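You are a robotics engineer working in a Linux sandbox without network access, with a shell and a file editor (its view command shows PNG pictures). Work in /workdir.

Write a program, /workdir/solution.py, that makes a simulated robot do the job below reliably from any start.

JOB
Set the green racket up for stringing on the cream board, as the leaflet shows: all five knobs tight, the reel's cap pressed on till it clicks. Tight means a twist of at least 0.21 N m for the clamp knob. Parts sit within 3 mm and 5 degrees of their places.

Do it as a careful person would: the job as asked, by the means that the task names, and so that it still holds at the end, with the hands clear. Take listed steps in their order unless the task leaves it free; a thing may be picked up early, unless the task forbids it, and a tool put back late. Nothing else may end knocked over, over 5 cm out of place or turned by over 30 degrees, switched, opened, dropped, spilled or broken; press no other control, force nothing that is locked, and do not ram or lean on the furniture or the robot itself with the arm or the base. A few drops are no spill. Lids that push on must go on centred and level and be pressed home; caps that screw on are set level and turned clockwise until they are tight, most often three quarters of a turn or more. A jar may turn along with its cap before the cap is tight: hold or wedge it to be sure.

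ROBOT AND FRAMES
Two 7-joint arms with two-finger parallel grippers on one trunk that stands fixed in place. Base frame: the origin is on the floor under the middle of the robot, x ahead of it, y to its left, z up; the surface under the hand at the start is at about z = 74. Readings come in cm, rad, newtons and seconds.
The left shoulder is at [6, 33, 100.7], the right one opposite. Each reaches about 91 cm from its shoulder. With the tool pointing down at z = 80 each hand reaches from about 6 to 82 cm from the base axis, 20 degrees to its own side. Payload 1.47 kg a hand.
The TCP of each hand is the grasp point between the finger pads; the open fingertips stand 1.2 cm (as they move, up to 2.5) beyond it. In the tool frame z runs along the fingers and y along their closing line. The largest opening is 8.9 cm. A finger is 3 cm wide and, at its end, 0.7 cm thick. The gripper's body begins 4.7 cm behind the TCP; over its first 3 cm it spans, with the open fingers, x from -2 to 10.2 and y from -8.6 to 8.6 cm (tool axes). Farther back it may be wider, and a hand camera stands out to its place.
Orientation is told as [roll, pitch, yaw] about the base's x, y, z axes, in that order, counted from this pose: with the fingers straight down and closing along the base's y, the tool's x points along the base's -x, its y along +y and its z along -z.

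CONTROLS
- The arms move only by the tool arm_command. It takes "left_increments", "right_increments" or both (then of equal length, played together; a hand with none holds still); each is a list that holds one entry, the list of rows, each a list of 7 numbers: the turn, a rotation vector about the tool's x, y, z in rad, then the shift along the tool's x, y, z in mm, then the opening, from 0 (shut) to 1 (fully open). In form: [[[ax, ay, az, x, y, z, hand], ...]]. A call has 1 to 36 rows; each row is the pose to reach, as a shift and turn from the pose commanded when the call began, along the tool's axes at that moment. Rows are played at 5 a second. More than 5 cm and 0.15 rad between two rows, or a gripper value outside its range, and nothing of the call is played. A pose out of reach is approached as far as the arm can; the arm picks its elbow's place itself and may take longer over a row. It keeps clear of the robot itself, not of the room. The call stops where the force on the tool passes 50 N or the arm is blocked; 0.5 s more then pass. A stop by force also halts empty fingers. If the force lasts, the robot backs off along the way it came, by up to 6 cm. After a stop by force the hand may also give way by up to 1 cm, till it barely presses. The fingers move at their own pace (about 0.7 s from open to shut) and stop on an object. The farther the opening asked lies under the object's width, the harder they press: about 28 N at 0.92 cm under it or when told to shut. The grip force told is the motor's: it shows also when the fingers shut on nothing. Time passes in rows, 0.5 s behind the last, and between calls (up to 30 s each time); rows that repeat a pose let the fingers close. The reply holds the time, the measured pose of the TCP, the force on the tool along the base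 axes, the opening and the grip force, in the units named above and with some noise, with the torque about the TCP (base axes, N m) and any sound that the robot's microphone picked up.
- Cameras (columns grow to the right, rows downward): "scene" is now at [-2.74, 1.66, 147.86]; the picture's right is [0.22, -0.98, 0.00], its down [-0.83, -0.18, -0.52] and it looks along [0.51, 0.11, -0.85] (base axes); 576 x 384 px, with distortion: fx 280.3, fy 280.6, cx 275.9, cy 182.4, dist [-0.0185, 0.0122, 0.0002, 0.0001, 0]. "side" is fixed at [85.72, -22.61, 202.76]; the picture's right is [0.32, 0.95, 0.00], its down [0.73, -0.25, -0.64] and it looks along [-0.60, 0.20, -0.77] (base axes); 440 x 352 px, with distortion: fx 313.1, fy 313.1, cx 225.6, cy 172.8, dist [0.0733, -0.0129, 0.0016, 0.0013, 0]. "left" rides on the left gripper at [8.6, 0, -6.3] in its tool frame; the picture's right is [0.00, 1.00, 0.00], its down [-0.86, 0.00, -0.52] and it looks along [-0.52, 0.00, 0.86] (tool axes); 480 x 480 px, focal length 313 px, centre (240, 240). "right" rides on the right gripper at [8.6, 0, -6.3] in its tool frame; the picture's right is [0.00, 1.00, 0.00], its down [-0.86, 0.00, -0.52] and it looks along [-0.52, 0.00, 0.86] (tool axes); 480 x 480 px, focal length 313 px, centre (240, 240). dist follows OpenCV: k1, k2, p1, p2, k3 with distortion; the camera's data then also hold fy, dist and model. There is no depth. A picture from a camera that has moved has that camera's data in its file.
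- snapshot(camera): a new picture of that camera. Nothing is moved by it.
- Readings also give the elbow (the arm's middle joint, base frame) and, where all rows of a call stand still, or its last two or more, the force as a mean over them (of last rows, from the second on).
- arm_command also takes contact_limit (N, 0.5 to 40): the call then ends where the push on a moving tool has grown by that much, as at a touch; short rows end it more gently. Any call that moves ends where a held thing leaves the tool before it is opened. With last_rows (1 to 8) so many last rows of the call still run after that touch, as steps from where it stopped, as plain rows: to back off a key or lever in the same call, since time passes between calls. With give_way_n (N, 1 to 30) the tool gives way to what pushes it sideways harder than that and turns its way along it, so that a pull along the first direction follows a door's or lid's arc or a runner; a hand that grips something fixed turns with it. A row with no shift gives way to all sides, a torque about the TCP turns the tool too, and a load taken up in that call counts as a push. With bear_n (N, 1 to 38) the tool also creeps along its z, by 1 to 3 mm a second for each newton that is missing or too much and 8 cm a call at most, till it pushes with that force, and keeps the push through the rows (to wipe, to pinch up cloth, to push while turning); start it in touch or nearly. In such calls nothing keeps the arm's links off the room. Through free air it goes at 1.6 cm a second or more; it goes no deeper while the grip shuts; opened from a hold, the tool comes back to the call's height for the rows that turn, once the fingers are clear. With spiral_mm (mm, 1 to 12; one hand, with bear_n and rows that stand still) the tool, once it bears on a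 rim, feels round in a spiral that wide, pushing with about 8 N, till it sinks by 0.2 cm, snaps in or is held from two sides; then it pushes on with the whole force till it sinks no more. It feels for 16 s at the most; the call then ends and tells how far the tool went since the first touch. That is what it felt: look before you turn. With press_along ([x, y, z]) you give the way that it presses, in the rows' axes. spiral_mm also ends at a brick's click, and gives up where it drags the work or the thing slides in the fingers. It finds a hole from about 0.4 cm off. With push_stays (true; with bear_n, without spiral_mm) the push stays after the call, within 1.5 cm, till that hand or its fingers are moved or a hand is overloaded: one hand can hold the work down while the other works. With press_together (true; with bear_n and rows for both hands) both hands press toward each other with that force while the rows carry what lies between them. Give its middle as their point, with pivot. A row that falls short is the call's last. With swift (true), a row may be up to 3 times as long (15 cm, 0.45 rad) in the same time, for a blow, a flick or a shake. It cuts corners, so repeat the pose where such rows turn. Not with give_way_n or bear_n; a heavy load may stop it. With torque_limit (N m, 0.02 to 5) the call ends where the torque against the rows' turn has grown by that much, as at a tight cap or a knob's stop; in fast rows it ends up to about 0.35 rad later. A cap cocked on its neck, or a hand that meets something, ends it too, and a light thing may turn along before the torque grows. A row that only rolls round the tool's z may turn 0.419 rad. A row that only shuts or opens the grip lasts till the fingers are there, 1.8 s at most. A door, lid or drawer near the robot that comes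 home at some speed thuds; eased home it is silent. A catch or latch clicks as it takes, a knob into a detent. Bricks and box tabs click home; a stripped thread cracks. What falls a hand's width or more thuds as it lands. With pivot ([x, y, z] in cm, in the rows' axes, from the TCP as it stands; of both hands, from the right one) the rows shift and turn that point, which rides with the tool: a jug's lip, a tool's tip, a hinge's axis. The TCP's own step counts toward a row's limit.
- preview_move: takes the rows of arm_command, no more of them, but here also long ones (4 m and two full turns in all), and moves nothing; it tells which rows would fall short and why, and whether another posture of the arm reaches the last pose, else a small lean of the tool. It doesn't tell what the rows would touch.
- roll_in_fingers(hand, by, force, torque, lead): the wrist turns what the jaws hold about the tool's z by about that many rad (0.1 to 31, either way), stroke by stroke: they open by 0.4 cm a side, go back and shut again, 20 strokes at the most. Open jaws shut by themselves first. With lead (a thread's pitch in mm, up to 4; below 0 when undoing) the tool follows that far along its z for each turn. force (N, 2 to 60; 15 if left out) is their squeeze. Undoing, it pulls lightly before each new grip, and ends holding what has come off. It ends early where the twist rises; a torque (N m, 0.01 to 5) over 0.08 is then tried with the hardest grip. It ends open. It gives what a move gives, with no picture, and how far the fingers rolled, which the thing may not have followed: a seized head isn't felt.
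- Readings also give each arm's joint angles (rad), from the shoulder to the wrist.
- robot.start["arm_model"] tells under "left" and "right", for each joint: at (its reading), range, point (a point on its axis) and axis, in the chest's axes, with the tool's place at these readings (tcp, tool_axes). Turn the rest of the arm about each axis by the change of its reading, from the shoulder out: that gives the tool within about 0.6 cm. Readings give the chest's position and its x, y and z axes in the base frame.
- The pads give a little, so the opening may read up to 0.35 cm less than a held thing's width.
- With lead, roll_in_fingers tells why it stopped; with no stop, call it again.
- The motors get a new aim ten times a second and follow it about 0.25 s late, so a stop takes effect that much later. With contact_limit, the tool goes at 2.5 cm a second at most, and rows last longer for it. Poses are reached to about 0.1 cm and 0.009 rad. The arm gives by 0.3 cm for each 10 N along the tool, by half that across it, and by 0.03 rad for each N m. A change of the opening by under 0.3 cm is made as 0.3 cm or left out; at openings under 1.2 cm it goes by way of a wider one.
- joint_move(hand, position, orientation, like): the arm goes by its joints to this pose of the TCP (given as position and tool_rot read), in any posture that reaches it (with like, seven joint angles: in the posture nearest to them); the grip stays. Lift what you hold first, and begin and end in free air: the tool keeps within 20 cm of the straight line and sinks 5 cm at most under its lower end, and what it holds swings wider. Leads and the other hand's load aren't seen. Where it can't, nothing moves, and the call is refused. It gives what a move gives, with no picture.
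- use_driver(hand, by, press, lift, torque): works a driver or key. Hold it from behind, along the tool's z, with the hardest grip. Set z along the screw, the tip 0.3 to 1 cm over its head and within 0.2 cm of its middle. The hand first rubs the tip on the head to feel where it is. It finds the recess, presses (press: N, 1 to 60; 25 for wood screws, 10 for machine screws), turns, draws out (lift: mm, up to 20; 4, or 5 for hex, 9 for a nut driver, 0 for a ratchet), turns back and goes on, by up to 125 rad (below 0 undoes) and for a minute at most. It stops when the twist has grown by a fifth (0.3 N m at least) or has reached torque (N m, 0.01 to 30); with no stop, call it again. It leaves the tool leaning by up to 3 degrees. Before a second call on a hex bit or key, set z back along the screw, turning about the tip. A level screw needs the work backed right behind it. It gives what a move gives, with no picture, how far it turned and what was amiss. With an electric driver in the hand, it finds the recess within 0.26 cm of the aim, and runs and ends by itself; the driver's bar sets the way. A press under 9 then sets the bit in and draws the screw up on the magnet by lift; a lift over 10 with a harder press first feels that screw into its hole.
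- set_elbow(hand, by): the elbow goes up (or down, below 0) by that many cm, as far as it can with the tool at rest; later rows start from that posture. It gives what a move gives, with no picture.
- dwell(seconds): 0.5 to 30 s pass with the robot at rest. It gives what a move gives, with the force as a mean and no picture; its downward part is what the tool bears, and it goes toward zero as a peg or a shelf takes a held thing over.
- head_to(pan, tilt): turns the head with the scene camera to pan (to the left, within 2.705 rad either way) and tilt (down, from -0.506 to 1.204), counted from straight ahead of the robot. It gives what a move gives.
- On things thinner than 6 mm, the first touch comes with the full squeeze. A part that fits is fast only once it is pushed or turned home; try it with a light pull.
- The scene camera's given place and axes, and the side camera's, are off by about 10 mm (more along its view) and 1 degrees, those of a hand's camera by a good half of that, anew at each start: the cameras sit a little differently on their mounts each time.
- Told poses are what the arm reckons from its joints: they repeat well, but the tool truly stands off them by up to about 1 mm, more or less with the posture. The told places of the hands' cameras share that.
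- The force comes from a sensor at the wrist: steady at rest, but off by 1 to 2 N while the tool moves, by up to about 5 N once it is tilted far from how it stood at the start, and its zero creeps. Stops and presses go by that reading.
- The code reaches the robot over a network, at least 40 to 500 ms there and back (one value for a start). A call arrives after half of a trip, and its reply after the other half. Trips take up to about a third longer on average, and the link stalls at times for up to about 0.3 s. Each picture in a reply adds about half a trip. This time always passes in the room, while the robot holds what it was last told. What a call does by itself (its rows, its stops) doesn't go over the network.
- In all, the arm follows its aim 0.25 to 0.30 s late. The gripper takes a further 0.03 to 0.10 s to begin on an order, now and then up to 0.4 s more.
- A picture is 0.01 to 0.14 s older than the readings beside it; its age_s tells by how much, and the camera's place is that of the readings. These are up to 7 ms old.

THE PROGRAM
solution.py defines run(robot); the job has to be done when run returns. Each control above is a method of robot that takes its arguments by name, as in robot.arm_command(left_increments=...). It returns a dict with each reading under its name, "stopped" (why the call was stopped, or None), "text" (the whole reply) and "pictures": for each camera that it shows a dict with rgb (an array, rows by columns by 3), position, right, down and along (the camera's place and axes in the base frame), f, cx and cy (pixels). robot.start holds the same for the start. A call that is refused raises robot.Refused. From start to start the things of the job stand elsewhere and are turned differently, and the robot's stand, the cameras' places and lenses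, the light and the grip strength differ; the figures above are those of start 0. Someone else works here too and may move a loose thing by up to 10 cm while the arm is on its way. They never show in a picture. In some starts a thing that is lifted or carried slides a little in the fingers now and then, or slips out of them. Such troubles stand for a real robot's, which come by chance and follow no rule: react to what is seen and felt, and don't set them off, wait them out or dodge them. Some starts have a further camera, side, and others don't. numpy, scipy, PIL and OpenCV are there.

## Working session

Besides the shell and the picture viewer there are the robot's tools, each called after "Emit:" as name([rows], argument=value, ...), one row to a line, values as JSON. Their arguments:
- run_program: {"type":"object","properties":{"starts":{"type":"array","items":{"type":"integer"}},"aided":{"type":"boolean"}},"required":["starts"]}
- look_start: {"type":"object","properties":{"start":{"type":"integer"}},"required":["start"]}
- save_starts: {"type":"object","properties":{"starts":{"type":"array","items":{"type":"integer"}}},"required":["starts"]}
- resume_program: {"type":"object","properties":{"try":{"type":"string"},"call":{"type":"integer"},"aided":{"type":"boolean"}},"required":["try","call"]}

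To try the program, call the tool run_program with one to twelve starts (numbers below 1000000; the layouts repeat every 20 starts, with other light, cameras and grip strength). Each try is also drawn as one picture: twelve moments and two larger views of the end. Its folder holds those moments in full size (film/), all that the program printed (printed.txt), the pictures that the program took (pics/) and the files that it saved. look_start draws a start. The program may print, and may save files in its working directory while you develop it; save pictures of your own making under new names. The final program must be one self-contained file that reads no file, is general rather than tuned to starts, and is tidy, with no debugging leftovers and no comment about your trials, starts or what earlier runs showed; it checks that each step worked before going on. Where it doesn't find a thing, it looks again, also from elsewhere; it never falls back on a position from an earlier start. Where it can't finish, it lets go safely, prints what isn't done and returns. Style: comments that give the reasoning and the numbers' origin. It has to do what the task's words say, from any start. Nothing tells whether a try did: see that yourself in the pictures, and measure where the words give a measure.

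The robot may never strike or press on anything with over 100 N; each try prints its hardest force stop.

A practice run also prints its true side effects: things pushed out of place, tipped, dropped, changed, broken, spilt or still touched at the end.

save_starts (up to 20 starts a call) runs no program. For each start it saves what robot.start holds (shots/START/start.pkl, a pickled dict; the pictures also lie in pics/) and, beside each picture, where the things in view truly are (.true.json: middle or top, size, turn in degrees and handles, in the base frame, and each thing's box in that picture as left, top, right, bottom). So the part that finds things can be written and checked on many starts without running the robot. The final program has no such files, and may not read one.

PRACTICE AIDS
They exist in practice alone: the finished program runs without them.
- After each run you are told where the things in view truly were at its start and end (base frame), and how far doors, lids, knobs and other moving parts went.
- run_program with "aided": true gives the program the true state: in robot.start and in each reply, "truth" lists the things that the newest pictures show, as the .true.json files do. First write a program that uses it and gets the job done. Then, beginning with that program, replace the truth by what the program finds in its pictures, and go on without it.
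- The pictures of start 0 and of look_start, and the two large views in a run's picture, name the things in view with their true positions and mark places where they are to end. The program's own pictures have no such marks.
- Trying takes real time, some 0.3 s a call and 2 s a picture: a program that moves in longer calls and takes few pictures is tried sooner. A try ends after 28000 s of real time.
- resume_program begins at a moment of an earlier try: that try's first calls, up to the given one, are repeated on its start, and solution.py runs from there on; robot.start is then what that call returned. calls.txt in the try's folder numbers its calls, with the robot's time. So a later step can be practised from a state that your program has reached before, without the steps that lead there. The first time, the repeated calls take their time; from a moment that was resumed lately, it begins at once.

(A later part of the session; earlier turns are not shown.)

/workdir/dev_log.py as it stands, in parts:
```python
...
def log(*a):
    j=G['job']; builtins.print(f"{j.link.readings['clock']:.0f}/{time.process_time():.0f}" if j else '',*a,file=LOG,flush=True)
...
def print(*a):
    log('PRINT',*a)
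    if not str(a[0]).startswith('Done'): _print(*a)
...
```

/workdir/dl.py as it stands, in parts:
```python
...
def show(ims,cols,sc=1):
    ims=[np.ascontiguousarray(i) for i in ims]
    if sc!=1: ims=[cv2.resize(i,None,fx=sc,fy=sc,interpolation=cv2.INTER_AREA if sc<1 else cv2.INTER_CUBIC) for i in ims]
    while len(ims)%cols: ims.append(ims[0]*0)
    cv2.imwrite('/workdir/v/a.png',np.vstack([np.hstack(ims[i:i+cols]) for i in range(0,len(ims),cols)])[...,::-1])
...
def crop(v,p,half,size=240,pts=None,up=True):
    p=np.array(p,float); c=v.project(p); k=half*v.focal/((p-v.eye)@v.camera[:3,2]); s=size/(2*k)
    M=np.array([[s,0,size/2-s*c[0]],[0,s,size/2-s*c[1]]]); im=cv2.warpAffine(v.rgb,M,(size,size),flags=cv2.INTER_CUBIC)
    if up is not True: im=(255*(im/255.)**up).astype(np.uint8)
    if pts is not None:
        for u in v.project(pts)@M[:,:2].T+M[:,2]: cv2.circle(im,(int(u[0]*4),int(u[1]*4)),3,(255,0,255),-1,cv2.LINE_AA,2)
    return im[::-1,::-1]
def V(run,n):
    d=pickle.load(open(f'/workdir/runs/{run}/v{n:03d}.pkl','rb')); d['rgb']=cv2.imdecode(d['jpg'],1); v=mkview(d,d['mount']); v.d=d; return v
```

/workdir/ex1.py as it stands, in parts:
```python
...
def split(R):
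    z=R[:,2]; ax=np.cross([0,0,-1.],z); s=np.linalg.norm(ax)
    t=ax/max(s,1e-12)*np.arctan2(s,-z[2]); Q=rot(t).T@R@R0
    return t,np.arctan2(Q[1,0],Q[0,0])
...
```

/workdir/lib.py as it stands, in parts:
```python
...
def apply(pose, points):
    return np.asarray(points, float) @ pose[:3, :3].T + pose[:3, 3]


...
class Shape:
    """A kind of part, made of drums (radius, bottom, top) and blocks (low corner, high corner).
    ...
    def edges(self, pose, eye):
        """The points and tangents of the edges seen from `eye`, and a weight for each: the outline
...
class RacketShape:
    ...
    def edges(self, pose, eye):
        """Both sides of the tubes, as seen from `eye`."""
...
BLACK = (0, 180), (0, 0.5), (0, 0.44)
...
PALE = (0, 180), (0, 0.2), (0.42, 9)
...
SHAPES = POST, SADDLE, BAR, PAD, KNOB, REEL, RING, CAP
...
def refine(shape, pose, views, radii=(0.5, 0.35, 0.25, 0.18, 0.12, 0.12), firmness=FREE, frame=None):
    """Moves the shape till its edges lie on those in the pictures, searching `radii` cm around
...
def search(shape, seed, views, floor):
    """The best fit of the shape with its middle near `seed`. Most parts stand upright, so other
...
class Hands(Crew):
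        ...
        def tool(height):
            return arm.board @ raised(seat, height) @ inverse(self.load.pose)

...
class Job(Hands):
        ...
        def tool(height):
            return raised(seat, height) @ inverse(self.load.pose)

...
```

```bash
cd /workdir; for s in 8 10; do echo "=== $s"; grep -E " X |SLID" runs/018_start$s/log.txt | grep -v " start " | sed -E 's/^[0-9]+\/[0-9]+ +X? ?//; s/: the push on.*//; s/ +/ /g' | cut -c1-100 | awk '/^---/{printf "\n%s",$0; next}{printf " | %s",$0}' | sed -E 's/\| (post|pad) /| /g; s/ hand\)//g; s/\[ /[/g; s/ \]/]/g' | cut -c1-420; done
```

```text
=== 8
 | board ([46.5, 28.0, 78.3], -90.0, 0)
--- offset 0 [-0. -0.] | feel [0. 0.03 -0.09] F [-0.3 0.1 0.3] w 3.28 7s : the force on the tool changed by as mu
--- offset 0.08 [0.08 -0.02] | feel [0.07 0.04 -0.08] F [-0.4 0.1 0.4] w 3.25 7s : the force on the tool changed by as mu
--- offset 0.14 [0.09 0.11] | feel [0.05 0.03 1.04] F [0.1 -0.4 0.3] w 3.16 6s : the force on the tool changed by as mu | give [0.07 0.05 1.04] F [-1.1 -1.8 8.2] w 3.16 3s  | twist [0.05 0. 0.2] F [1.2 2.9 0.3] w 3.16 1s  | board ([46.5, 28.0, 78.3], -90.0, 0)
--- offset 0.2 [0.19 -0.06] | feel [0.12 -0.01 5.21] F [-0.8 0. 0.1] w 3.16 2s the force on the tool changed by as muc | twist [0.09 -0.06 4.51] F [-2.6 1.8 -0.3] w 3.16 1s  | spiral1 [0.15 -0.04 -0.09] F [-1.2 -0.3 0.8] w 3.16 7s it sank and bears again, or is held fro | load v 27 sup0.64 SLID [-0.09 0. -0.02] [0. -0.03 0.]
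--- offset 0.27 [-0.1 0.25] | feel [-0.06 0.34 6.41] F [-0.3 0. 0.4] w 3.16 2s the force on the tool changed by as muc | spiral1 [-0.03 0.34 6.4] F [0. 0.5 7.1] w 3.16 17s  | plain [-0.02 0.35 6.4] F [-0.3 -0.4 8.9] w 3.16 2s  | give [-0.04 0.34 6.4] F [0.1 0.3 7.] w 3.16 3s  | twist [-0.09 0.24 6.41] F [1. -0.2 6.1] w 3.16 1s  | spiral4 [-0.07 0. -0.09] F [0.1 -0.7 1.7] w 3.11 7s it sank and bears again, or is held 
--- offset 0.35 [-0.31 0.16] | feel [-0.36 0.22 6.39] F [-0.5 -0.2 0.2] w 3.11 2s the force on the tool changed by as muc | plain [-0.24 0.28 6.38] F [-1.5 -1.3 9.2] w 3.11 2s  | give [-0.23 0.28 6.38] F [-0.9 0.7 6.9] w 3.11 3s  | twist [-0.2 0.22 6.37] F [0.9 -0.1 5.2] w 3.11 1s  | spiral1 [-0.13 0.04 -0.12] F [-0.5 0. 0.7] w 3.11 9s it sank and bears again, or is held fro | board ([46.5, 28.0, 78.3], -90.0, 0)
--- offset 0 [0. -0.] | feel [-0.04 -0.01 -0.13] F [-0.7 -0.4 0.2] w 3.11 7s : the force on the tool changed by as mu
--- offset 0.08 [-0.07 0.04] | feel [0.01 0.04 6.17] F [-0.1 0.2 -0.5] w 3.11 2s the force on the tool changed by as muc | give [-0.05 -0.01 2.98] F [-0.5 -2.8 0.4] w 3.11 3s  | twist [0. 0.01 2.02] F [0.1 -2. -0.4] w 3.11 1s  | spiral1 [0.03 -0.02 -0.15] F [-1. 0.1 0.5] w 3.11 4s it sank and bears again, or is held fro
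--- offset 0.14 [-0.13 -0.04] | feel [-0.06 -0.04 0.98] F [0.6 -0.2 0.6] w 3.11 6s : the force on the tool changed by as mu | twist [-0.01 0.02 0.98] F [0.1 -2.1 7.6] w 3.11 1s  | spiral1 [-0.01 0.02 -0.16] F [-0.2 0.4 0.3] w 3.11 4s it sank and bears again, or is held fro | board ([46.5, 28.0, 78.3], -90.0, 0)
--- offset 0.2 [0.2 0.03] | feel [0.15 0. 6.19] F [-0.5 0.6 -0.5] w 3.11 2s the force on the tool changed by as muc | spiral1 [0.08 0.01 0.89] F [-0.7 0.3 -0.6] w 3.11 6s it sank and bears again, or is held fro | plain [0.08 0.1 -0.2] F [-3.7 -5. 11.2] w 3.11 2s  | load v 33 sup0.69 SLID [-0.06 0. -0.1] [0. -0.05 -0.]
--- offset 0.27 [0.01 -0.27] | feel [0.01 -0.09 0.99] F [-0.9 3.8 -0.5] w 3.11 6s : the force on the tool changed by as mu | plain [-0. -0.09 0.22] F [-1.1 3.6 0.8] w 3.11 2s 
--- offset 0.35 [-0.34 -0.08] | feel [-0.34 -0.02 6.34] F [-0.5 0.2 -0.4] w 3.11 2s the force on the tool changed by as muc | give [-0.08 -0.1 3.5] F [0.8 0.5 -0.1] w 3.11 3s  | twist [-0.06 -0.05 2.44] F [-0.3 -0.1 -0.1] w 3.11 1s  | spiral1 [0.02 -0.03 -0.13] F [-0.6 0. 0.5] w 3.11 5s it sank and bears again, or is held fro | board ([46.5, 28.0, 78.3], -90.0, 0)
--- offset 0 [-0. 0.] | feel [0. -0.06 0.96] F [-0.4 0. -0.3] w 3.11 6s : the force on the tool changed by as mu | twist [-0.01 -0.04 0.96] F [-3.9 -3.7 6.4] w 3.11 2s  | spiral1 [-0.05 0. -0.15] F [-0.5 0.1 0.2] w 3.11 5s it sank and bears again, or is held fro
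--- offset 0.08 [0.02 -0.08] | feel [-0.01 -0.06 0.93] F [-0.3 -0.1 -0.6] w 3.11 6s : the force on the tool changed by as mu | spiral1 [0.04 -0.01 -0.23] F [-2.6 -0.8 8.4] w 3.11 18s  | load v 37 sup0.61 SLID [-0.03 0. -0.11] [0. -0.02 -0.]
--- offset 0.14 [-0.05 0.13] | feel [-0.01 0.16 6.36] F [-0.7 -0.3 0.5] w 3.11 2s the force on the tool changed by as muc | plain [0. 0.21 6.34] F [-1.3 -1.6 8.9] w 3.11 2s  | give [-0. 0.2 6.34] F [-1.3 -1.2 7.6] w 3.11 3s  | twist [-0.01 0.18 6.34] F [-0.3 -0.4 5.7] w 3.11 1s  | spiral1 [-0.1 -0. -0.14] F [-0.9 -0.8 0.9] w 3.11 8s it sank and bears again, or is held fro | board ([46.5, 28.0, 78.3], -90.0, 0)
--- offset 0.2 [-0.19 0.06] | feel [-0.23 0.12 6.33] F [-0.6 0.3 0.6] w 3.11 2s the force on the tool changed by as muc | give [-0.19 0.18 6.33] F [-1.3 -0.7 7.3] w 3.11 3s  | twist [-0.16 -0.08 5.88] F [1.4 0.6 -0.8] w 3.11 1s  | spiral1 [-0.14 -0.02 -0.17] F [-0.7 0.4 0.3] w 3.11 8s it sank and bears again, or is held fro
--- offset 0.27 [0.18 0.2] | feel [0.13 0.26 6.3] F [-0.4 -0.1 -0.2] w 3.11 2s the force on the tool changed by as muc | twist [0.27 0.26 6.32] F [-0.9 -1.5 6.5] w 3.11 2s  | spiral1 [0.32 0.28 6.32] F [-1.4 1.9 7.3] w 3.11 17s  | plain [0.34 0.27 6.31] F [-1.8 0.3 10.8] w 3.11 2s  | give [0.34 0.26 6.31] F [-0.8 1.7 7.5] w 3.11 3s  | spiral4 [0.04 -0.07 -0.18] F [-0.9 0.3 0.4] w 3.11 10s it sank and bears again, or 
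--- offset 0.35 [-0.29 0.2] | feel [-0.31 0.27 6.28] F [-0.5 0.1 0.8] w 3.11 2s the force on the tool changed by as muc | spiral1 [0. -0.06 -0.22] F [-0.6 0. 0.3] w 3.11 8s it sank and bears again, or is held fro | board ([46.5, 28.0, 78.3], -90.0, 0)
--- offset 0 [0. 0.] | feel [0.01 0. 1.57] F [-0.1 -0.2 -0.3] w 3.33 2s the force on the tool changed by as muc | give [0.01 -0.01 -0.34] F [-1.5 -1.2 6.8] w 3.39 3s  | load v 46 sup0.81 SLID [0. 0. -0.08] [-0. 0.05 -0.]
--- offset 0.08 [-0.01 0.08] | feel [0.1 0.08 1.02] F [0. 0.7 0.3] w 3.16 2s the force on the tool changed by as muc | twist [0.11 0.08 1.] F [0. -1.7 6.2] w 3.16 2s  | spiral1 [0.09 0.07 0.75] F [-1.8 -1.5 6.6] w 3.11 17s  | plain [0.09 0.07 0.72] F [-2.5 -2.7 10.2] w 3.11 2s  | give [0.11 0.06 0.69] F [-0.7 0.3 7.3] w 3.11 3s  | spiral4 [0.13 0. -0.48] F [0.4 0.7 1.2] w 3.11 12s it sank and bears again, or is held 
--- offset 0.14 [-0. -0.14] | feel [-0.09 -0.15 -0.14] F [-0.9 0.3 -0.6] w 3.11 3s : the force on the tool changed by as mu | board ([46.5, 28.0, 78.3], -90.0, 0)
--- offset 0.2 [-0.04 0.2] | feel [-0.03 0.18 1.65] F [-0.8 0.2 0.5] w 3.11 2s the force on the tool changed by as muc | spiral1 [-0.04 0.19 1.65] F [-2. 0.1 5.8] w 3.11 17s  | plain [-0.03 0.21 1.65] F [-1.2 -0.7 8.3] w 3.11 2s  | give [-0.02 0.21 1.65] F [-1.3 -0.7 8.4] w 3.11 3s  | twist [0.13 0.29 1.61] F [1. 1.1 5.9] w 3.11 2s  | spiral4 [-0.26 -0.17 -0.36] F [-0.1 0.7 0.8] w 3.11 9s it sank and bears again, or 
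--- offset 0.27 [-0.27 0.03] | feel [-0.25 -0.06 1.49] F [-0.1 -0.2 0.4] w 3.11 2s the force on the tool changed by as muc | plain [-0.23 -0.03 1.47] F [-2.8 -4.2 9.2] w 3.11 2s  | give [-0.24 -0.25 0.97] F [2. 1.3 1.9] w 3.11 3s  | twist [-0.29 -0.18 0.43] F [0.5 2.8 0.2] w 3.11 1s  | spiral1 [-0.27 -0.14 -0.37] F [1.4 3.3 6.7] w 3.11 18s  | STUCK [-0.27 -0.16 -0.37] F [0.1 0.7 0.9] w 3.11 1s the force on the tool c
--- offset 0.35 [0.35 -0.04] | feel [0.36 0.01 1.55] F [-1. -0.5 0.6] w 3.11 2s the force on the tool changed by as muc | give [0.38 0.06 1.54] F [-2.5 -2.2 9.3] w 3.11 3s  | twist [0.36 -0.03 1.52] F [-1. -1.4 6.4] w 3.11 1s  | spiral1 [0.38 -0.04 1.51] F [-0.6 2.2 5.8] w 3.11 17s  | plain [0.39 -0.04 1.5] F [-1.8 0.3 9.3] w 3.11 2s  | spiral4 [-0.29 -0.25 -0.52] F [-0.7 0. 0.6] w 3.11 9s it sank and bears again, or
--- offset 0 [0. -0.] | feel [-0.08 0.04 1.44] F [-0.6 0.1 0.2] w 3.11 2s the force on the tool changed by as muc | twist [0.13 0.12 1.45] F [-0.8 -1.6 4.4] w 3.11 2s  | spiral1 [0.14 0.17 1.4] F [0.2 -0.7 6.3] w 3.11 17s  | plain [0.13 0.17 1.4] F [-1.2 -0.2 9.3] w 3.11 2s  | give [0.12 0.17 1.4] F [-0.7 0.6 7.4] w 3.11 3s  | spiral4 [-0.4 -0.1 0.83] F [-0.7 0. 0.] w 3.11 6s it sank and bears again, or is held fro |
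--- offset 0.08 [-0.01 -0.08] | feel [0.05 -0.07 1.46] F [-0.8 0.3 0.1] w 3.11 2s the force on the tool changed by as muc | spiral1 [0.05 0.04 1.43] F [1.9 2.2 5.2] w 3.11 17s  | plain [0.05 0.04 1.42] F [-0.7 -0.4 9.5] w 3.11 2s  | give [0.05 0.04 1.42] F [-0.3 0.3 7.9] w 3.11 3s  | twist [0.09 -0.05 1.42] F [1.4 0.4 7.7] w 3.11 1s  | spiral4 [-0.39 -0.19 -0.66] F [-0.8 -0.1 0.6] w 3.11 10s it sank and bears again, 
--- offset 0.14 [-0.14 -0.04] | feel [-0.19 0.02 1.44] F [-0.5 0.1 -0.3] w 3.11 2s the force on the tool changed by as muc | plain [-0.13 0.1 1.42] F [-3.3 -2.8 9.6] w 3.11 2s  | give [-0.12 0.12 1.42] F [-0.3 0.2 7.6] w 3.11 3s  | twist [-0.05 0.15 1.39] F [1.9 1.9 5.7] w 3.11 1s  | spiral1 [-0.05 0.12 1.39] F [-2. 0.2 7.3] w 3.11 17s  | spiral4 [-0.36 -0.15 -0.6] F [-1.4 -0.3 0.9] w 3.11 9s it sank and bears again,
--- offset 0.2 [-0.03 0.2] | feel [0.04 0.17 1.46] F [-0.9 0.2 -0.1] w 3.11 2s the force on the tool changed by as muc | give [0.05 0.21 1.45] F [-0.8 0.2 7.6] w 3.11 3s  | twist [0.17 0.08 1.45] F [0.7 -2.8 8.8] w 3.11 2s  | spiral1 [0.15 0.11 1.41] F [-0.3 1.3 6.8] w 3.11 17s  | plain [0.15 0.11 1.41] F [-1. -0.9 9.8] w 3.11 2s  | spiral4 [-0.42 -0.15 0.81] F [-0.5 0.3 -0.3] w 3.11 6s it sank and bears again, or is
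--- offset 0.27 [0.14 0.23] | feel [0.15 0.19 1.36] F [-1.6 0. 0.8] w 3.11 2s the force on the tool changed by as muc | twist [0.3 0.31 1.36] F [-0.3 -1.1 4.7] w 3.11 1s  | spiral1 [0.29 0.33 1.36] F [-0.2 1.6 7.2] w 3.11 17s  | plain [0.29 0.32 1.36] F [-0.7 0.6 9.3] w 3.11 2s  | give [0.29 0.31 1.35] F [-0.4 1.3 7.6] w 3.11 3s  | spiral4 [-0.43 -0.1 0.74] F [0. 0.5 -0.6] w 3.11 10s it sank and bears again, or is he
--- offset 0.35 [0.34 -0.07] | feel [0.38 -0.1 1.39] F [-1.4 -0.5 0.6] w 3.11 2s the force on the tool changed by as muc | spiral1 [0.37 -0.02 1.3] F [-1.7 -1.5 7.4] w 3.11 17s  | plain [0.38 0. 1.3] F [-2.2 -2. 9.] w 3.11 2s  | give [0.39 0.01 1.3] F [-1.5 0.4 6.8] w 3.11 3s  | twist [0.38 -0.08 1.31] F [-1.4 -1.6 6.7] w 3.11 2s  | spiral4 [-0.34 -0.13 -0.57] F [-0.1 -0.1 1.] w 3.11 10s it sank and bears again, or i
--- offset 0 [-0. -0.] | feel [-0.04 0.03 1.39] F [-1.5 -0.3 0.8] w 3.11 2s the force on the tool changed by as muc | plain [-0.01 0.07 1.36] F [-4. -2.8 9.9] w 3.11 2s  | give [0. 0.08 1.35] F [-2. -1.3 7.9] w 3.11 3s  | twist [-0.02 -0.02 1.36] F [-1.1 -1.9 7.7] w 3.11 1s  | spiral1 [-0.01 -0.02 1.36] F [-0.1 -0.4 6.8] w 3.11 17s  | spiral4 [-0.29 -0.03 -0.29] F [-0.4 -0.1 1.1] w 3.11 6s it sank and bears again, or
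--- offset 0.08 [0.06 0.05] | feel [0.09 0.06 1.48] F [-1.4 -0.5 0.4] w 3.11 2s the force on the tool changed by as muc | give [0.12 0.11 1.48] F [-1.6 -1.2 7.6] w 3.11 3s  | twist [0.13 0.02 1.48] F [-2.2 -2.1 8.7] w 3.11 2s  | spiral1 [0.15 0. 1.47] F [-0.9 3.1 6.] w 3.11 17s  | plain [0.16 -0.03 1.47] F [-1.4 1.4 10.1] w 3.11 2s  | spiral4 [-0.37 -0.1 -0.19] F [-0.7 0.4 0.8] w 3.11 10s it sank and bears again, or 
--- offset 0.14 [-0.1 -0.1] | feel [-0.08 -0.1 1.29] F [-1.5 -0.3 0.2] w 3.11 2s the force on the tool changed by as muc | twist [-0.12 -0.1 1.29] F [-4.8 -3.9 3.2] w 3.11 1s  | spiral1 [-0.29 -0.17 -0.14] F [-1.7 0.9 1.6] w 3.11 4s it sank and bears again, or is held fro | load v 60 sup0.84 SLID [0.09 0. -0.11] [0. -0.01 0.] | board ([46.4, 28.0, 78.3], -90.0, 0)
--- offset 0.2 [0.03 -0.2] | feel [0.06 -0.18 1.46] F [-1. -0.3 -0.2] w 3.11 2s the force on the tool changed by as muc | spiral1 [0.06 -0.14 1.45] F [-3.5 -6.2 9.4] w 3.11 17s  | plain [0.09 -0.12 1.44] F [-2.3 -4.8 10.] w 3.11 2s  | give [0.08 -0.12 1.44] F [-0.3 -0.5 8.2] w 3.11 3s  | twist [-0.03 -0.24 1.43] F [-0.7 -2. 6.9] w 3.11 2s  | spiral4 [-0.26 -0.06 0.] F [-1.5 -0.4 1.2] w 3.11 6s it sank and bears again
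--- offset 0.27 [-0.21 -0.18] | feel [-0.25 -0.18 0.16] F [-1.2 0.4 -0.1] w 3.11 3s : the force on the tool changed by as mu
--- offset 0.35 [0.3 -0.17] | feel [0.28 -0.14 1.45] F [-1.4 -0.7 1.] w 3.11 2s the force on the tool changed by as muc | plain [0.3 -0.1 1.45] F [-3.6 -2.5 8.6] w 3.11 2s  | give [0.32 -0.09 1.45] F [-1.6 0.1 7.4] w 3.11 3s  | twist [0.3 -0.25 1.4] F [0.9 -0.1 5.4] w 3.11 2s  | spiral1 [0.27 -0.28 1.39] F [1.3 2.7 5.2] w 3.11 17s  | spiral4 [-0.33 -0.15 0.03] F [-0.7 0. 1.2] w 3.11 9s it sank and bears again, or is 
=== 10
 | board ([37.2, 13.0, 78.3], -88.0, 0)
--- offset 0 [-0. -0.] | feel [0.04 0.05 -0.03] F [0. -0.4 1.2] w 3.28 7s : the force on the tool changed by as mu
--- offset 0.08 [0.08 -0.02] | feel [0.05 0.06 -0.05] F [0.2 -0.6 0.3] w 3.25 7s : the force on the tool changed by as mu
--- offset 0.14 [0.09 0.11] | feel [0.03 0.07 1.05] F [0.4 0. 0.2] w 3.11 6s : the force on the tool changed by as mu | give [0.07 0.06 -0.01] F [-0.7 -1.4 6.7] w 3.11 3s  | load v 27 sup0.69 SLID [-0.11 -0. 0.] [-0. -0.03 -0.] | board ([37.2, 13.0, 78.3], -88.0, 0)
--- offset 0.2 [0.19 -0.06] | feel [0.05 -0.05 6.33] F [-2.3 -0.6 1.5] w 3.11 2s the force on the tool changed by as muc | twist [0.04 -0.05 6.33] F [-4.9 -0.4 4.7] w 3.11 2s  | spiral1 [0.11 0.02 1.02] F [0.2 -0.2 0.] w 3.11 9s it sank and bears again, or is held fro | plain [0.19 0.08 -0.08] F [-1.7 -5.2 12.5] w 3.11 2s  | load v 28 sup0.68 SLID [-0.05 -0. -0.02] [0. -0.08 0.]
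--- offset 0.27 [-0.1 0.25] | feel [-0.04 0.3 6.43] F [-0.1 -0.5 0.5] w 3.11 2s the force on the tool changed by as muc | spiral1 [-0.02 -0.06 -0.08] F [-0.3 -0.4 0.7] w 3.11 9s it sank and bears again, or is held fro
--- offset 0.35 [-0.31 0.16] | feel [-0.28 0.2 6.4] F [-0.1 -0.6 1.2] w 3.11 2s the force on the tool changed by as muc | plain [-0.22 0.22 6.4] F [-1.4 -2.4 9.7] w 3.11 2s  | give [-0.22 0.22 6.4] F [-0.7 -1.5 7.8] w 3.11 3s  | twist [-0.15 0.25 6.4] F [0. -0.8 7.6] w 3.11 2s  | spiral1 [-0.12 -0.02 -0.08] F [0. -0.7 0.6] w 3.11 8s it sank and bears again, or is held fro | board ([37.2, 13.0, 78.3], -88.0, 0)
--- offset 0 [0. -0.] | feel [-0.01 0.01 -0.08] F [-0.3 -0.7 0.9] w 3.11 7s : the force on the tool changed by as mu
--- offset 0.08 [-0.07 0.04] | feel [-0.06 0.05 6.21] F [0. -0.9 -0.4] w 3.11 2s the force on the tool changed by as muc | give [-0.06 0.06 3.12] F [0.5 -2.5 0.5] w 3.11 3s  | twist [-0.03 0.04 2.56] F [-0.2 -3.3 0.2] w 3.11 2s  | spiral1 [-0.05 0.04 -0.09] F [0.1 -0.7 0.5] w 3.11 4s it sank and bears again, or is held fro
--- offset 0.14 [-0.13 -0.04] | feel [-0.05 0.02 -0.11] F [-0.1 -0.7 1.1] w 3.11 7s : the force on the tool changed by as mu | board ([37.2, 13.0, 78.3], -88.0, 0)
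--- offset 0.2 [0.2 0.03] | feel [0.22 0.1 6.38] F [-0.1 -0.5 0.8] w 3.11 2s the force on the tool changed by as muc | twist [0.24 0.15 6.37] F [0. -1.8 5.8] w 3.11 2s  | spiral1 [-0.08 0.1 -0.11] F [0. -0.8 0.1] w 3.11 7s it sank and bears again, or is held fro
--- offset 0.27 [0.01 -0.27] | feel [0.04 -0.28 6.35] F [0.1 -0.6 0.7] w 3.11 2s the force on the tool changed by as muc | spiral1 [-0.04 0.05 -0.13] F [0.1 -0.6 0.5] w 3.11 6s it sank and bears again, or is held fro
--- offset 0.35 [-0.34 -0.08] | feel [-0.37 -0.03 6.37] F [0.6 -0.6 0.1] w 3.11 2s the force on the tool changed by as muc | plain [-0.13 0.05 5.32] F [4.2 -0.2 1.2] w 3.11 2s  | give [-0.14 0.02 2.84] F [1.2 -0.3 0.] w 3.11 3s  | twist [-0.03 0.04 1.83] F [0.4 -0.5 -0.4] w 3.11 2s  | spiral1 [-0.04 0.07 -0.15] F [-1.4 -3.5 8.5] w 3.11 18s  | board ([37.2, 13.0, 78.3], -88.0, 0)
--- offset 0 [-0. 0.] | feel [0. 0.01 0.93] F [0.3 -0.7 0.] w 3.11 6s : the force on the tool changed by as mu | give [0.01 0.07 -0.15] F [0.4 -2. 8.5] w 3.11 3s 
--- offset 0.08 [0.02 -0.08] | feel [-0.02 -0.05 0.95] F [0. 0.5 0.4] w 3.11 6s : the force on the tool changed by as mu | twist [-0.03 -0.06 0.03] F [-2.2 0.8 0.5] w 3.11 2s 
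--- offset 0.14 [-0.05 0.13] | feel [-0. 0.1 6.2] F [0.1 -1.1 1.] w 3.11 2s the force on the tool changed by as muc | spiral1 [-0.07 -0.02 -0.16] F [0.5 -0.3 0.5] w 3.11 6s it sank and bears again, or is held fro | board ([37.2, 13.0, 78.3], -88.0, 0)
--- offset 0.2 [-0.19 0.06] | feel [-0.09 0.04 -0.15] F [1.3 -0.5 1.3] w 3.11 7s : the force on the tool changed by as mu | load v 40 sup0.63 SLID [-0.03 -0. -0.09] [0. -0.04 0.]
--- offset 0.27 [0.18 0.2] | feel [0.2 0.23 6.41] F [0. -0.5 1.] w 3.11 2s the force on the tool changed by as muc | plain [0.25 0.29 6.43] F [-1.2 -2. 9.8] w 3.11 2s  | give [0.27 0.31 6.43] F [1. 0.3 6.5] w 3.11 3s  | twist [0.23 0.24 6.44] F [0.9 -2.1 8.] w 3.11 2s  | spiral1 [0.33 0.15 6.44] F [2.1 -1. 7.2] w 3.11 17s  | spiral4 [-0.18 -0.02 -0.08] F [0. -0.3 0.9] w 3.11 9s it sank and bears again, or is held fro
--- offset 0.35 [-0.29 0.2] | feel [-0.24 0.23 6.39] F [0.1 -0.1 0.9] w 3.11 2s the force on the tool changed by as muc | give [-0.22 0.33 6.4] F [0.5 -0.2 7.4] w 3.11 3s  | twist [-0.24 0.24 6.39] F [0.8 0.5 5.6] w 3.11 2s  | spiral1 [-0.18 -0.06 -0.1] F [0. -0.5 1.3] w 3.11 7s it sank and bears again, or is held fro | board ([37.2, 13.0, 78.3], -88.0, 0) | load v 46 sup0.55 SLID [-0.18 -0. 0.16] [0. -0.07 -0.]
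--- offset 0 [0. 0.] | feel [0.02 0.04 1.57] F [0. -0.4 0.6] w 2.83 2s the force on the tool changed by as muc | give [-0.04 -0.06 0.37] F [-0.1 -0.3 0.8] w 3.16 3s  | twist [-0.07 -0. -0.06] F [-1.9 -1. 2.4] w 3.16 2s 
--- offset 0.08 [-0.01 0.08] | feel [0.02 0.04 1.48] F [0.1 -0.4 1.] w 3.16 2s the force on the tool changed by as muc | twist [-0.04 0.07 1.31] F [-0.3 -1.2 0.8] w 3.16 2s  | spiral1 [-0.11 0.03 -0.29] F [-0.1 -0.5 1.] w 3.11 3s it sank and bears again, or is held fro
--- offset 0.14 [-0. -0.14] | feel [0.02 -0.09 1.48] F [-1.5 0.8 1.5] w 3.11 2s the force on the tool changed by as muc | spiral1 [-0.07 -0.06 -0.37] F [-0.5 0.5 1.3] w 3.11 4s it sank and bears again, or is held fro | board ([37.2, 13.0, 78.3], -88.0, 0)
--- offset 0.2 [-0.04 0.2] | feel [-0.11 0.11 1.48] F [-0.3 -0.7 0.8] w 3.11 2s the force on the tool changed by as muc | plain [-0.07 0.13 1.49] F [-3.1 -4.9 9.7] w 3.11 2s  | give [-0.16 0.01 1.1] F [2.5 -0.1 0.7] w 3.11 3s  | twist [-0.16 0.03 0.43] F [-0.5 0.1 0.9] w 3.11 2s  | spiral1 [-0.1 0.06 -0.39] F [-1.4 -2.4 8.7] w 3.11 18s 
--- offset 0.27 [-0.27 0.03] | feel [-0.22 0.02 0.34] F [-0.1 -0.1 0.4] w 3.11 3s : the force on the tool changed by as mu | give [-0.2 0.03 -0.39] F [-0.1 -1.6 8.9] w 3.11 3s  | load v 51 sup0.90 SLID [-0.05 -0. -0.13] [0. 0.04 -0.]
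--- offset 0.35 [0.35 -0.04] | feel [0.34 -0.03 1.66] F [-0.2 -0.2 0.7] w 3.11 2s the force on the tool changed by as muc | twist [0.36 -0.01 1.62] F [-0.8 -1.5 5.3] w 3.11 1s  | spiral1 [0.46 0. 1.64] F [1.3 1.2 6.8] w 3.11 17s  | plain [0.46 0.01 1.64] F [0.7 0.6 8.8] w 3.11 2s  | give [0.44 0.01 1.64] F [1.1 1.3 6.7] w 3.11 3s  | spiral4 [-0.3 -0.13 -0.35] F [-0.6 0.5 0.9] w 3.11 9s it sank and bears again, or is 
--- offset 0 [0. -0.] | feel [0.04 0.06 1.55] F [-1. -0.5 1.9] w 3.11 2s the force on the tool changed by as muc | spiral1 [0.03 0.16 1.56] F [-2.5 -4.4 9.5] w 3.11 17s  | plain [0.05 0.15 1.56] F [-3.1 -3.9 9.6] w 3.11 2s  | give [0.07 0.16 1.55] F [-1.2 -1.4 7.8] w 3.11 3s  | twist [0.06 0.11 1.55] F [1.7 -0.8 5.2] w 3.11 2s  | spiral4 [-0.31 -0.06 -0.4] F [-0.3 0.3 0.6] w 3.11 8s it sank and bears again, or is hel
--- offset 0.08 [-0.01 -0.08] | feel [0.01 -0.06 1.52] F [-0.4 -0.6 1.5] w 3.11 2s the force on the tool changed by as muc | plain [0.05 -0.02 1.52] F [-2.8 -3.4 9.6] w 3.11 2s  | give [0.06 -0. 1.53] F [-0.8 -1. 7.9] w 3.11 3s  | twist [0.06 -0.14 1.52] F [0.1 -2.6 6.5] w 3.11 2s  | spiral1 [0.1 -0.15 1.51] F [4.5 -1.8 7.9] w 3.11 17s  | spiral4 [-0.29 -0.07 -0.44] F [-0.3 -0.2 0.6] w 3.11 6s it sank and bears again
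--- offset 0.14 [-0.14 -0.04] | feel [-0.11 -0.05 1.34] F [-0.7 -0.5 0.8] w 3.11 2s the force on the tool changed by as muc | give [-0.22 -0.18 -0.13] F [-0.7 2.2 2.1] w 3.11 3s  | board ([37.1, 12.9, 78.3], -88.0, 0)
--- offset 0.2 [-0.03 0.2] | feel [-0.06 0.2 1.44] F [0.1 0.3 0.4] w 3.11 2s the force on the tool changed by as muc | twist [0.13 0.26 1.44] F [0.8 -0.4 5.6] w 3.11 2s  | spiral1 [0.14 0.26 1.44] F [-3.6 1.3 6.9] w 3.11 17s  | plain [0.17 0.26 1.43] F [-3.2 0.2 10.5] w 3.11 2s  | give [0.18 0.25 1.44] F [-0.3 1.2 7.5] w 3.11 3s  | spiral4 [-0.31 -0.14 -0.48] F [-0.1 0.7 0.5] w 3.11 8s it sank and bears again, or is 
--- offset 0.27 [0.14 0.23] | feel [0.1 0.24 1.44] F [0.2 0. 0.6] w 3.11 2s the force on the tool changed by as muc | spiral1 [0.09 0.29 1.43] F [-1.7 -3.7 9.3] w 3.11 17s  | plain [0.13 0.31 1.44] F [-0.5 -1.8 9.9] w 3.11 2s  | give [0.15 0.32 1.43] F [-1. -0.2 9.3] w 3.11 3s  | twist [0.2 0.23 1.41] F [3. 0.8 4.6] w 3.11 2s  | spiral4 [-0.33 -0.14 -0.52] F [0.3 0.1 1.] w 3.11 9s it sank and bears again, or is held 
--- offset 0.35 [0.34 -0.07] | feel [0.4 -0.06 1.43] F [0.3 0.3 0.4] w 3.11 2s the force on the tool changed by as muc | plain [0.43 -0.04 1.43] F [0.1 -3.5 8.6] w 3.11 2s  | give [0.43 -0.02 1.42] F [-0.2 -0.8 7.5] w 3.11 3s  | twist [0.46 -0.18 1.41] F [0.9 -2.8 6.5] w 3.11 2s  | spiral1 [0.5 -0.19 1.38] F [3.8 1.4 5.5] w 3.11 17s  | spiral4 [0.48 -0.16 1.36] F [3.8 -4.4 9.9] w 3.11 17s  | load v 58 sup0.90 SLID [-
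--- offset 0 [-0. -0.] | feel [0.03 -0.08 1.47] F [-0.1 -0.2 1.] w 3.11 2s the force on the tool changed by as muc | give [0.08 -0.03 1.47] F [-0.5 -0.8 7.9] w 3.11 3s  | twist [0.12 -0.09 1.47] F [2. -1.5 7.6] w 3.11 2s  | spiral1 [0.18 -0.08 1.47] F [2.6 0.2 6.5] w 3.11 17s  | plain [0.18 -0.08 1.47] F [1.9 -0.4 8.9] w 3.11 2s  | spiral4 [-0.42 -0.19 -0.45] F [1.1 -0.5 1.5] w 3.11 8s it sank and bears again, or is 
--- offset 0.08 [0.06 0.05] | feel [0.07 0.1 1.49] F [0.6 0.1 0.5] w 3.11 2s the force on the tool changed by as muc | twist [0.19 0.05 1.47] F [0.5 -2.9 5.6] w 3.11 2s  | spiral1 [0.27 0.06 1.46] F [3.7 0.4 8.2] w 3.11 17s  | plain [0.26 0.06 1.46] F [2.7 -0.4 10.7] w 3.11 2s  | give [0.24 0.05 1.45] F [1.9 1.2 6.3] w 3.11 3s  | spiral4 [-0.46 -0.18 -0.45] F [0.8 0.2 1.4] w 3.11 8s it sank and bears again, or is hel
--- offset 0.14 [-0.1 -0.1] | feel [-0.08 -0.1 1.45] F [-0.3 -0.2 1.2] w 3.11 2s the force on the tool changed by as muc | spiral1 [-0.08 -0.06 1.45] F [-2.6 -1.4 8.1] w 3.11 17s  | plain [-0.04 -0.05 1.44] F [-4. -2.8 11.] w 3.11 2s  | give [-0.04 -0.05 1.45] F [0.5 -0.1 8.6] w 3.11 3s  | twist [-0.02 -0.16 1.43] F [1.4 -3.3 6.9] w 3.11 2s  | spiral4 [-0.47 -0.16 -0.48] F [0.5 0.7 -0.3] w 3.11 8s it sank and bears a
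--- offset 0.2 [0.03 -0.2] | feel [0. -0.24 1.44] F [-2.5 -4.2 7.7] w 3.11 2s the force on the tool changed by as muc | plain [0.03 -0.19 1.44] F [-2.5 -4.3 9.1] w 3.11 2s  | give [0.05 -0.18 1.45] F [0.6 -0.5 8.5] w 3.11 3s  | twist [-0.01 -0.31 1.44] F [-0.9 -0.9 5.2] w 3.11 2s  | spiral1 [0.06 -0.33 1.45] F [3.7 -0.1 7.9] w 3.11 17s  | spiral4 [-0.47 -0.18 -0.48] F [0.5 0. 1.1] w 3.11 8s it sank and bears again, o
--- offset 0.27 [-0.21 -0.18] | feel [-0.24 -0.18 1.37] F [0.4 -1. 0.9] w 3.11 2s the force on the tool changed by as muc | give [-0.35 -0.24 -0.25] F [-1. 2.1 1.6] w 3.11 3s  | load v 63 sup0.87 SLID [0.06 -0. -0.14] [-0. 0.04 -0.]
--- offset 0.35 [0.3 -0.17] | feel [0.33 -0.2 1.53] F [0.4 -0.3 0.2] w 3.11 2s the force on the tool changed by as muc | twist [0.38 -0.19 1.53] F [-0.8 -3.9 7.8] w 3.11 2s  | spiral1 [0.55 -0.2 1.55] F [-1.4 1.4 5.6] w 3.11 17s  | plain [0.57 -0.21 1.55] F [-2.6 0.8 7.9] w 3.11 2s  | give [0.59 -0.21 1.56] F [-0.2 0.4 7.5] w 3.11 3s  | spiral4 [0.57 -0.23 1.55] F [0.7 -1.9 10.1] w 3.11 17s  | board ([37.0, 12.9, 78.
```

```bash
cd /workdir; export OMP_NUM_THREADS=1; python3 - <<'EOF'
from dl import *
SH={s.name:s for s in SHAPES}
ims=[]
for run,n in (('018_start8',45),('018_start8',50),('018_start8',60),('017_start8',77),('017_start8',23),('017_start0',119),('017_start0',111),('017_start2',133)):
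    v=V(run,n); name,pose=v.d['load']; sh=SH[name]; P=v.tool@pose
    pts=sh.edges(P,v.eye)[0]
    ims.append(crop(v,apply(P,sh.middle),sh.reach*1.45,330,pts[::2],0.6))
show(ims,4)
EOF
```

```text
(no output)
```

View /workdir/v/a.png

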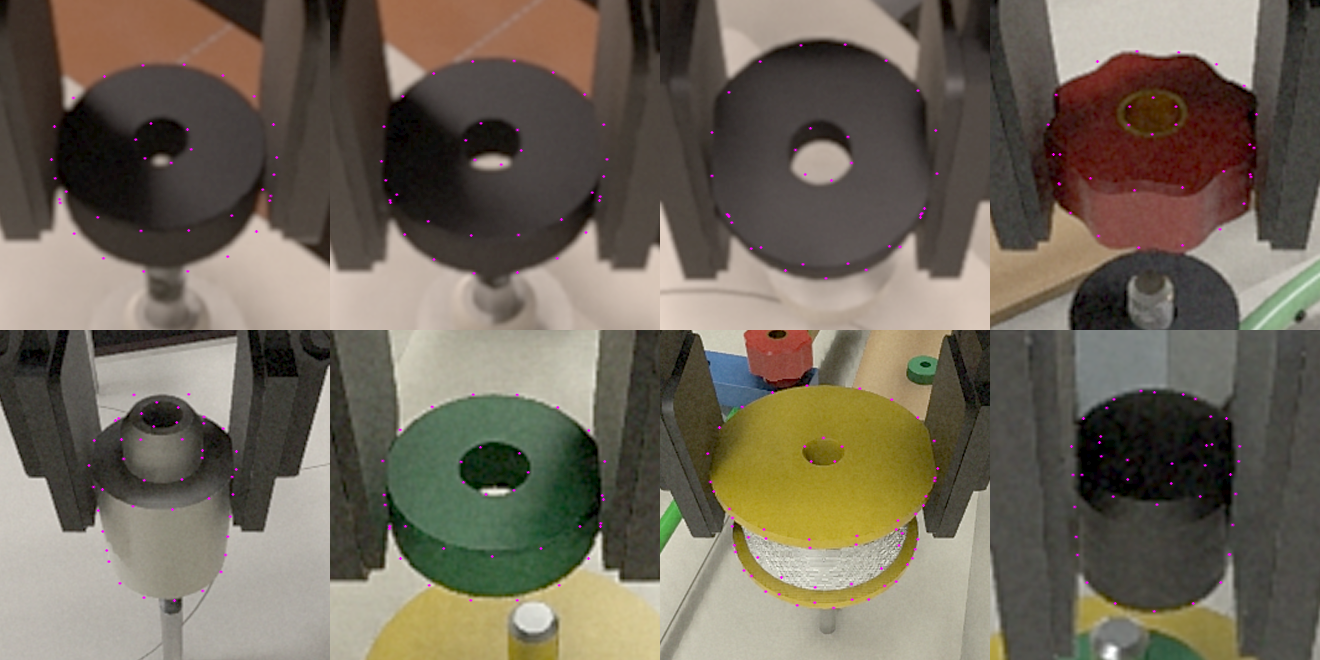

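```bash
cd /workdir; export OMP_NUM_THREADS=1; cat > q18.py <<'EOF'
from dl import *
import re
SH={s.name:s for s in SHAPES}
data={}
for run in sorted(glob.glob('runs/017_start*')):
    L=open(run+'/log.txt').read().split('\n')
    for a,b in zip(L,L[1:]):
        m=re.search(r'load v (\d+)',b)
        if m and ' taken' in a and 'SLID' not in b:
            v=V(run[5:],int(m[1])); name,pose=v.d['load']
            if name!='racket': data.setdefault(name,[]).append((v,v.tool@pose))
def test(sh,name):
    D=[];S=[]
    for v,P in data[name][:14]:
        f=refine(sh,P,[v],(.25,.18,.12,.12,.12),(.3,.3,.3,1e4,1e4,1e4)); D.append(v.tool[:3,:3].T@(f.pose-P)[:3,3]); S.append(f.support)
    return f'{np.median(D,0)} sd{np.std(D,0)} sup{np.mean(S):.2f}'
if __name__=='__main__':
  for n in data: print(n,len(data[n]),test(SH[n],n))
  for r in (1.55,1.6,1.65):
    for h in (0.9,1.0): print('pad',r,h,test(Shape('pad',4,BLACK,drums=[(r,0,h)],holes=[(0,0,.43),(0,h,.43)]),'pad'))
  for r in (1.55,1.6,1.65):
    for n in (.8,.85,.9): print('post',r,n,test(Shape('post',4,PALE,drums=[(r,0,3.53),(n,3.53,4.6)],holes=[(0,0,.42),(0,4.6,.42)]),'post'))
  for r in (1.3,1.35):
    for h in (.8,.87): print('ring',r,h,test(Shape('ring',4,PALE,drums=[(r,0,h)],holes=[(0,0,.43),(0,h,.43)]),'ring'))
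EOF
python3 q18.py
```

```text
post 30 [-0.13  0.    0.11] sd[0.03 0.02 0.04] sup0.72
saddle 7 [-0.03 -0.01  0.02] sd[0.04 0.01 0.03] sup0.88
cap 7 [ 0.11 -0.01 -0.09] sd[0.1  0.01 0.07] sup0.83
bar 8 [-0.02 -0.   -0.  ] sd[0.04 0.01 0.05] sup0.89
pad 17 [-0.44 -0.01  0.42] sd[0.09 0.03 0.08] sup0.82
knob 47 [-0.03  0.    0.01] sd[0.07 0.01 0.07] sup0.71
reel 5 [-0.01 -0.01  0.01] sd[0.03 0.01 0.02] sup0.85
ring 9 [-0.24 -0.01  0.2 ] sd[0.06 0.01 0.06] sup0.85
pad 1.55 0.9 [ 0.35  0.01 -0.43] sd[0.08 0.02 0.08] sup0.81
pad 1.55 1.0 [ 0.19  0.01 -0.2 ] sd[0.08 0.02 0.08] sup0.83
pad 1.6 0.9 [ 0.13  0.   -0.22] sd[0.08 0.02 0.08] sup0.81
pad 1.6 1.0 [-0.02 -0.    0.02] sd[0.08 0.02 0.08] sup0.83
pad 1.65 0.9 [-0.05 -0.   -0.02] sd[0.09 0.02 0.08] sup0.81
pad 1.65 1.0 [-0.24 -0.    0.22] sd[0.08 0.02 0.08] sup0.82
post 1.55 0.8 [ 0.27 -0.02 -0.21] sd[0.07 0.01 0.07] sup0.66
post 1.55 0.85 [ 0.27 -0.01 -0.22] sd[0.05 0.01 0.06] sup0.65
post 1.55 0.9 [ 0.24 -0.02 -0.19] sd[0.05 0.01 0.05] sup0.63
post 1.6 0.8 [ 0.16 -0.01 -0.12] sd[0.05 0.01 0.06] sup0.69
post 1.6 0.85 [ 0.17 -0.01 -0.13] sd[0.04 0.01 0.05] sup0.69
post 1.6 0.9 [ 0.14 -0.01 -0.11] sd[0.04 0.01 0.04] sup0.69
post 1.65 0.8 [ 0.01 -0.   -0.  ] sd[0.03 0.02 0.05] sup0.72
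post 1.65 0.85 [ 0.03 -0.   -0.02] sd[0.03 0.01 0.04] sup0.71
post 1.65 0.9 [ 0.01 -0.   -0.01] sd[0.03 0.01 0.04] sup0.71
ring 1.3 0.8 [ 0.42  0.   -0.46] sd[0.06 0.02 0.05] sup0.86
ring 1.3 0.87 [ 0.28 -0.   -0.27] sd[0.05 0.01 0.04] sup0.87
ring 1.35 0.8 [ 0.17 -0.   -0.23] sd[0.06 0.01 0.06] sup0.85
ring 1.35 0.87 [ 0.03 -0.   -0.03] sd[0.05 0.01 0.05] sup0.86
```

```bash
cd /workdir; F='s/; the commanded pose is now the measured one//; s/ +/ /g'; awk '/== reel/{f=1} f' runs/017_start7/log.txt | sed -E "$F" | cut -c1-150 | head -22; echo; awk '/== reel/{f=1} f' runs/017_start4/log.txt | sed -E "$F" | cut -c1-150 | head -22; echo; awk -F/ '$1>=165 && $1<=290' runs/017_start7/log.txt | sed -E "$F" | cut -c1-130
```

```text
1665/112 == reel [ 7.2 22.25] 0
1665/112 plan left reel[44. 60.5 76.3]t0m0.68 cost0.2 tilt0.00/0.00 open7.6 sweep5.5 tip [0. 0. 1.33] goal [42.93 40.06 76.16]
1671/112 confirm v 101 sup0.83 d(tool) [ 0. -0.02 0. ] rot [0. 0. 0.]
1676/112 taken [ 7.74 42.54 9.36] F[ 0.2 -0.3 -0.4] T[ 0.02 0.05 -0.01] w5.62/27.5 
1682/112 load v 102 sup0.84
1682/112 slide_on v 102 sup0.34 d(tool) [-0.08 0.09 0. ] rot [-0. -0. -0.]
1695/115 follow [35.53 18.03 76.1 ] -0.0163
1703/115 load v 106 sup0.57 SLID [0.06 0. 0.05] [-0. -0.23 -0. ]
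1704/115 PRINT Trying again, since the left arm was held up on its way.
1712/115 load v 107 sup0.65 SLID [-0.01 0. 0.62] [-0. 0.05 0. ]
1714/115 feel True short 0.79 [ 8.09 27.05 0.32] F[ 0.4 -0.6 0.5] T[ 0.06 0.04 -0.02] w5.59/27.3 stopped in row 10 (left h
1719/115 == reel [ 7.2 22.25] 1
1719/115 plan left reel[44.1 44.9 77.7]t0m1.00 cost0.3 tilt0.00/0.00 open7.6 sweep5.5 tip [0. 0. 1.33] goal [42.93 40.06 76.16]
1723/115 confirm v 108 sup0.82 d(tool) [-0.14 0.04 -0. ] rot [-0. 0. -0.]
1730/115 taken [ 7.95 27.12 9.5 ] F[ 0.6 -0.4 -0.5] T[ 0.04 0.1 -0.03] w5.81/27.8 
1734/115 load v 109 sup0.58 SLID [0.17 0. 0.18] [-0. -0.1 -0. ]
1734/115 slide_on v 109 sup0.24 d(tool) [-0.07 0.02 0. ] rot [-0. 0. 0.]
1746/118 follow [35.53 18.03 76.1 ] -0.0163
1754/119 load v 113 sup0.74 SLID [-0.12 0. 0.59] [-0. 0.1 0. ]
1758/119 feel True short 4.2 [ 7.15 22.21 3.7 ] F[-0.1 -0.5 0.1] T[ 0.05 0.08 -0.03] w5.81/28.2 stopped in row 9 (left ha
1762/119 STOP arm_command stopped in row 3 (left hand): it sank and bears again, or is held from two sides
1762/119 bear 8.0 {'spiral_mm': 4.0} [ 7.05 22.2 0.08] F[ 0.6 -0.3 0.7] T[ 0.04 0.13 -0.02] w5.81/27.5 stopped in row 3 (left hand): it sank and bears

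1472/93 == reel [ 7.2 22.25] 0
1472/93 plan left reel[32.2 56.6 75.5]t0m0.68 cost1.2 tilt0.00/0.00 open7.1 sweep5.5 tip [-0.9 0. 1.33] goal [42.32 34.16 76.11]
1479/93 confirm v 84 sup0.83 d(tool) [ 0.03 -0.01 0. ] rot [-0. 0. 0.]
1486/93 taken [-2.57 44.93 9.44] F[ 0.4 -0.3 -0.4] T[0.04 0.08 0.03] w5.59/28.5 
1491/94 load v 85 sup0.40 SLID [0.15 0. 0.28] [ 0. 0.34 -0. ]
1491/94 PRINT Trying again, since a reel has turned in the fingers.
1496/94 load v 86 sup0.49 SLID [-0.14 0. -0. ] [-0. 0.04 -0. ]
1500/94 feel True short 0.74 [ 9.46 27.22 1.11] F[ 0.6 -0.5 0.2] T[0.09 0.09 0.02] w5.59/28.1 stopped in row 13 (left hand
1504/94 == reel [ 7.2 22.25] 1
1504/94 plan left reel[44.5 39.1 77.6]t0m1.00 cost0.3 tilt0.00/0.00 open7.6 sweep2.6 tip [0. 0. 1.33] goal [42.32 34.16 76.11]
1510/94 confirm v 87 sup0.21 d(tool) [ 0.07 -0.24 0. ] rot [0. 0. 0.]
1510/94 PRINT Trying again, since a reel was not where it had been seen.
1531/97 survey [44.49 39.11 77.61] [88, 89, 90, 91, 92] ring[36.2 72.9 74.4]t0m0.84 cap[46. 58.1 75.7]t0m0.54 reel[45.4 39.3 77.5]t0m0.64
1531/97 == reel [ 7.2 22.25] 2
1531/97 plan left reel[45.4 39.3 77.5]t0m0.64 cost0.3 tilt0.00/0.00 open7.6 sweep2.6 tip [0. 0. 1.33] goal [42.32 34.16 76.11]
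1540/97 confirm v 93 sup0.83 d(tool) [-0.05 -0.04 -0. ] rot [ 0. -0. -0.]
1546/97 taken [10.38 27.37 9.41] F[ 0.6 -0.3 -0.5] T[0.03 0.11 0.01] w5.78/27.6 
1552/98 load v 94 sup0.79
1552/98 slide_on v 94 sup0.32 d(tool) [ 0.08 -0.22 0. ] rot [ 0. 0. -0.]
1564/101 follow [35.4 11.77 76.09] 0.0138
1574/101 load v 98 sup0.78
1580/101 feel True short 0.41 [ 7.35 22.25 -0.09] F[ 4.1 0.6 -0.1] T[0.05 0.07 0.02] w5.78/27.8 stopped in row 25 (left hand

169/42 feel False short 0.45 [10.49 6.9 -0.05] F[-0.1 0.5 4.1] T[-0.02 -0.09 0.02] w3.4/27.4 
173/42 load v 25 sup0.71
186/43 HEARD thud joint_move
186/43 STOP joint_move stopped (right hand): the held thing left the tool
186/43 PRINT A view was left out: the right arm was held up on its way
186/46 follow [35.6 17.89 76.16] -0.0073
196/46 PRINT Trying again, since a post slipped out of the fingers.
220/48 survey [45.2 24.42 89.32] [29, 30, 31, 32, 33] saddle[35.6 78.4 76.2]t0m0.68 bar[52.5 68. 75.3]t0m0.83 knob[29.6 60.8 74.9]
220/48 == post [10.4 6.82] 1
220/50 plan left post[37.9 13.8 78.5]t0m0.66 cost0.7 tilt0.00/0.00 open5.2 sweep5.5 tip [0. 0. 2.37] goal [46.05 24.64 76.16]
229/50 confirm v 34 sup0.63 d(tool) [0.1 0.03 0. ] rot [ 0. -0. -0.]
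236/50 taken [ 2.35 -4.23 9.48] F[-0.4 -0.5 -0.1] T[ 0.06 -0.05 -0.02] w2.59/2.6 
236/50 STOP joint_move stopped (left hand): the held thing left the tool
236/50 PRINT Trying again, since the left arm was held up on its way.
256/53 survey [38.05 13.77 90.41] [35, 36, 37, 38, 39] saddle[35.6 78.4 76.2]t0m0.68 bar[52.5 68. 75.3]t0m0.83 knob[29.6 60.8 74.9
256/53 == post [10.4 6.82] 2
256/55 plan left post[37. 14.5 78.5]t0m0.61 cost0.8 tilt0.00/0.00 open5.2 sweep5.5 tip [0. 0. 2.37] goal [46.05 24.64 76.16]
265/55 confirm v 40 sup0.77 d(tool) [ 0.09 -0. 0. ] rot [ 0. -0. 0.]
272/55 taken [ 1.29 -3.58 9.51] F[-0.1 -0.7 -0.1] T[ 0.09 -0.02 -0.02] w3.4/28.3 
277/55 load v 41 sup0.72 SLID [-0.09 -0. 0.08] [ 0. -0.02 0. ]
277/55 slide_on v 41 sup0.72 d(tool) [-0.03 -0.03 -0. ] rot [ 0. -0. 0.]
286/55 feel True short 0.48 [10.4 6.9 -0.02] F[-0.1 -0.4 0.7] T[ 0.03 0. -0.01] w3.4/27.6 stopped in row 30 (left ha
290/55 fit_on v 42 sup0.52 d(tool) [-0.05 0.01 0.1 ] rot [ 0. -0. -0.]
290/55 == post [10.4 -6.82] 0
290/57 plan left post[ 37. -10.8 77.1]t0m0.69 cost0.7 tilt0.00/0.00 open5.2 sweep5.5 tip [0. 0. 2.37] goal [45.95 11. 76.16]
```

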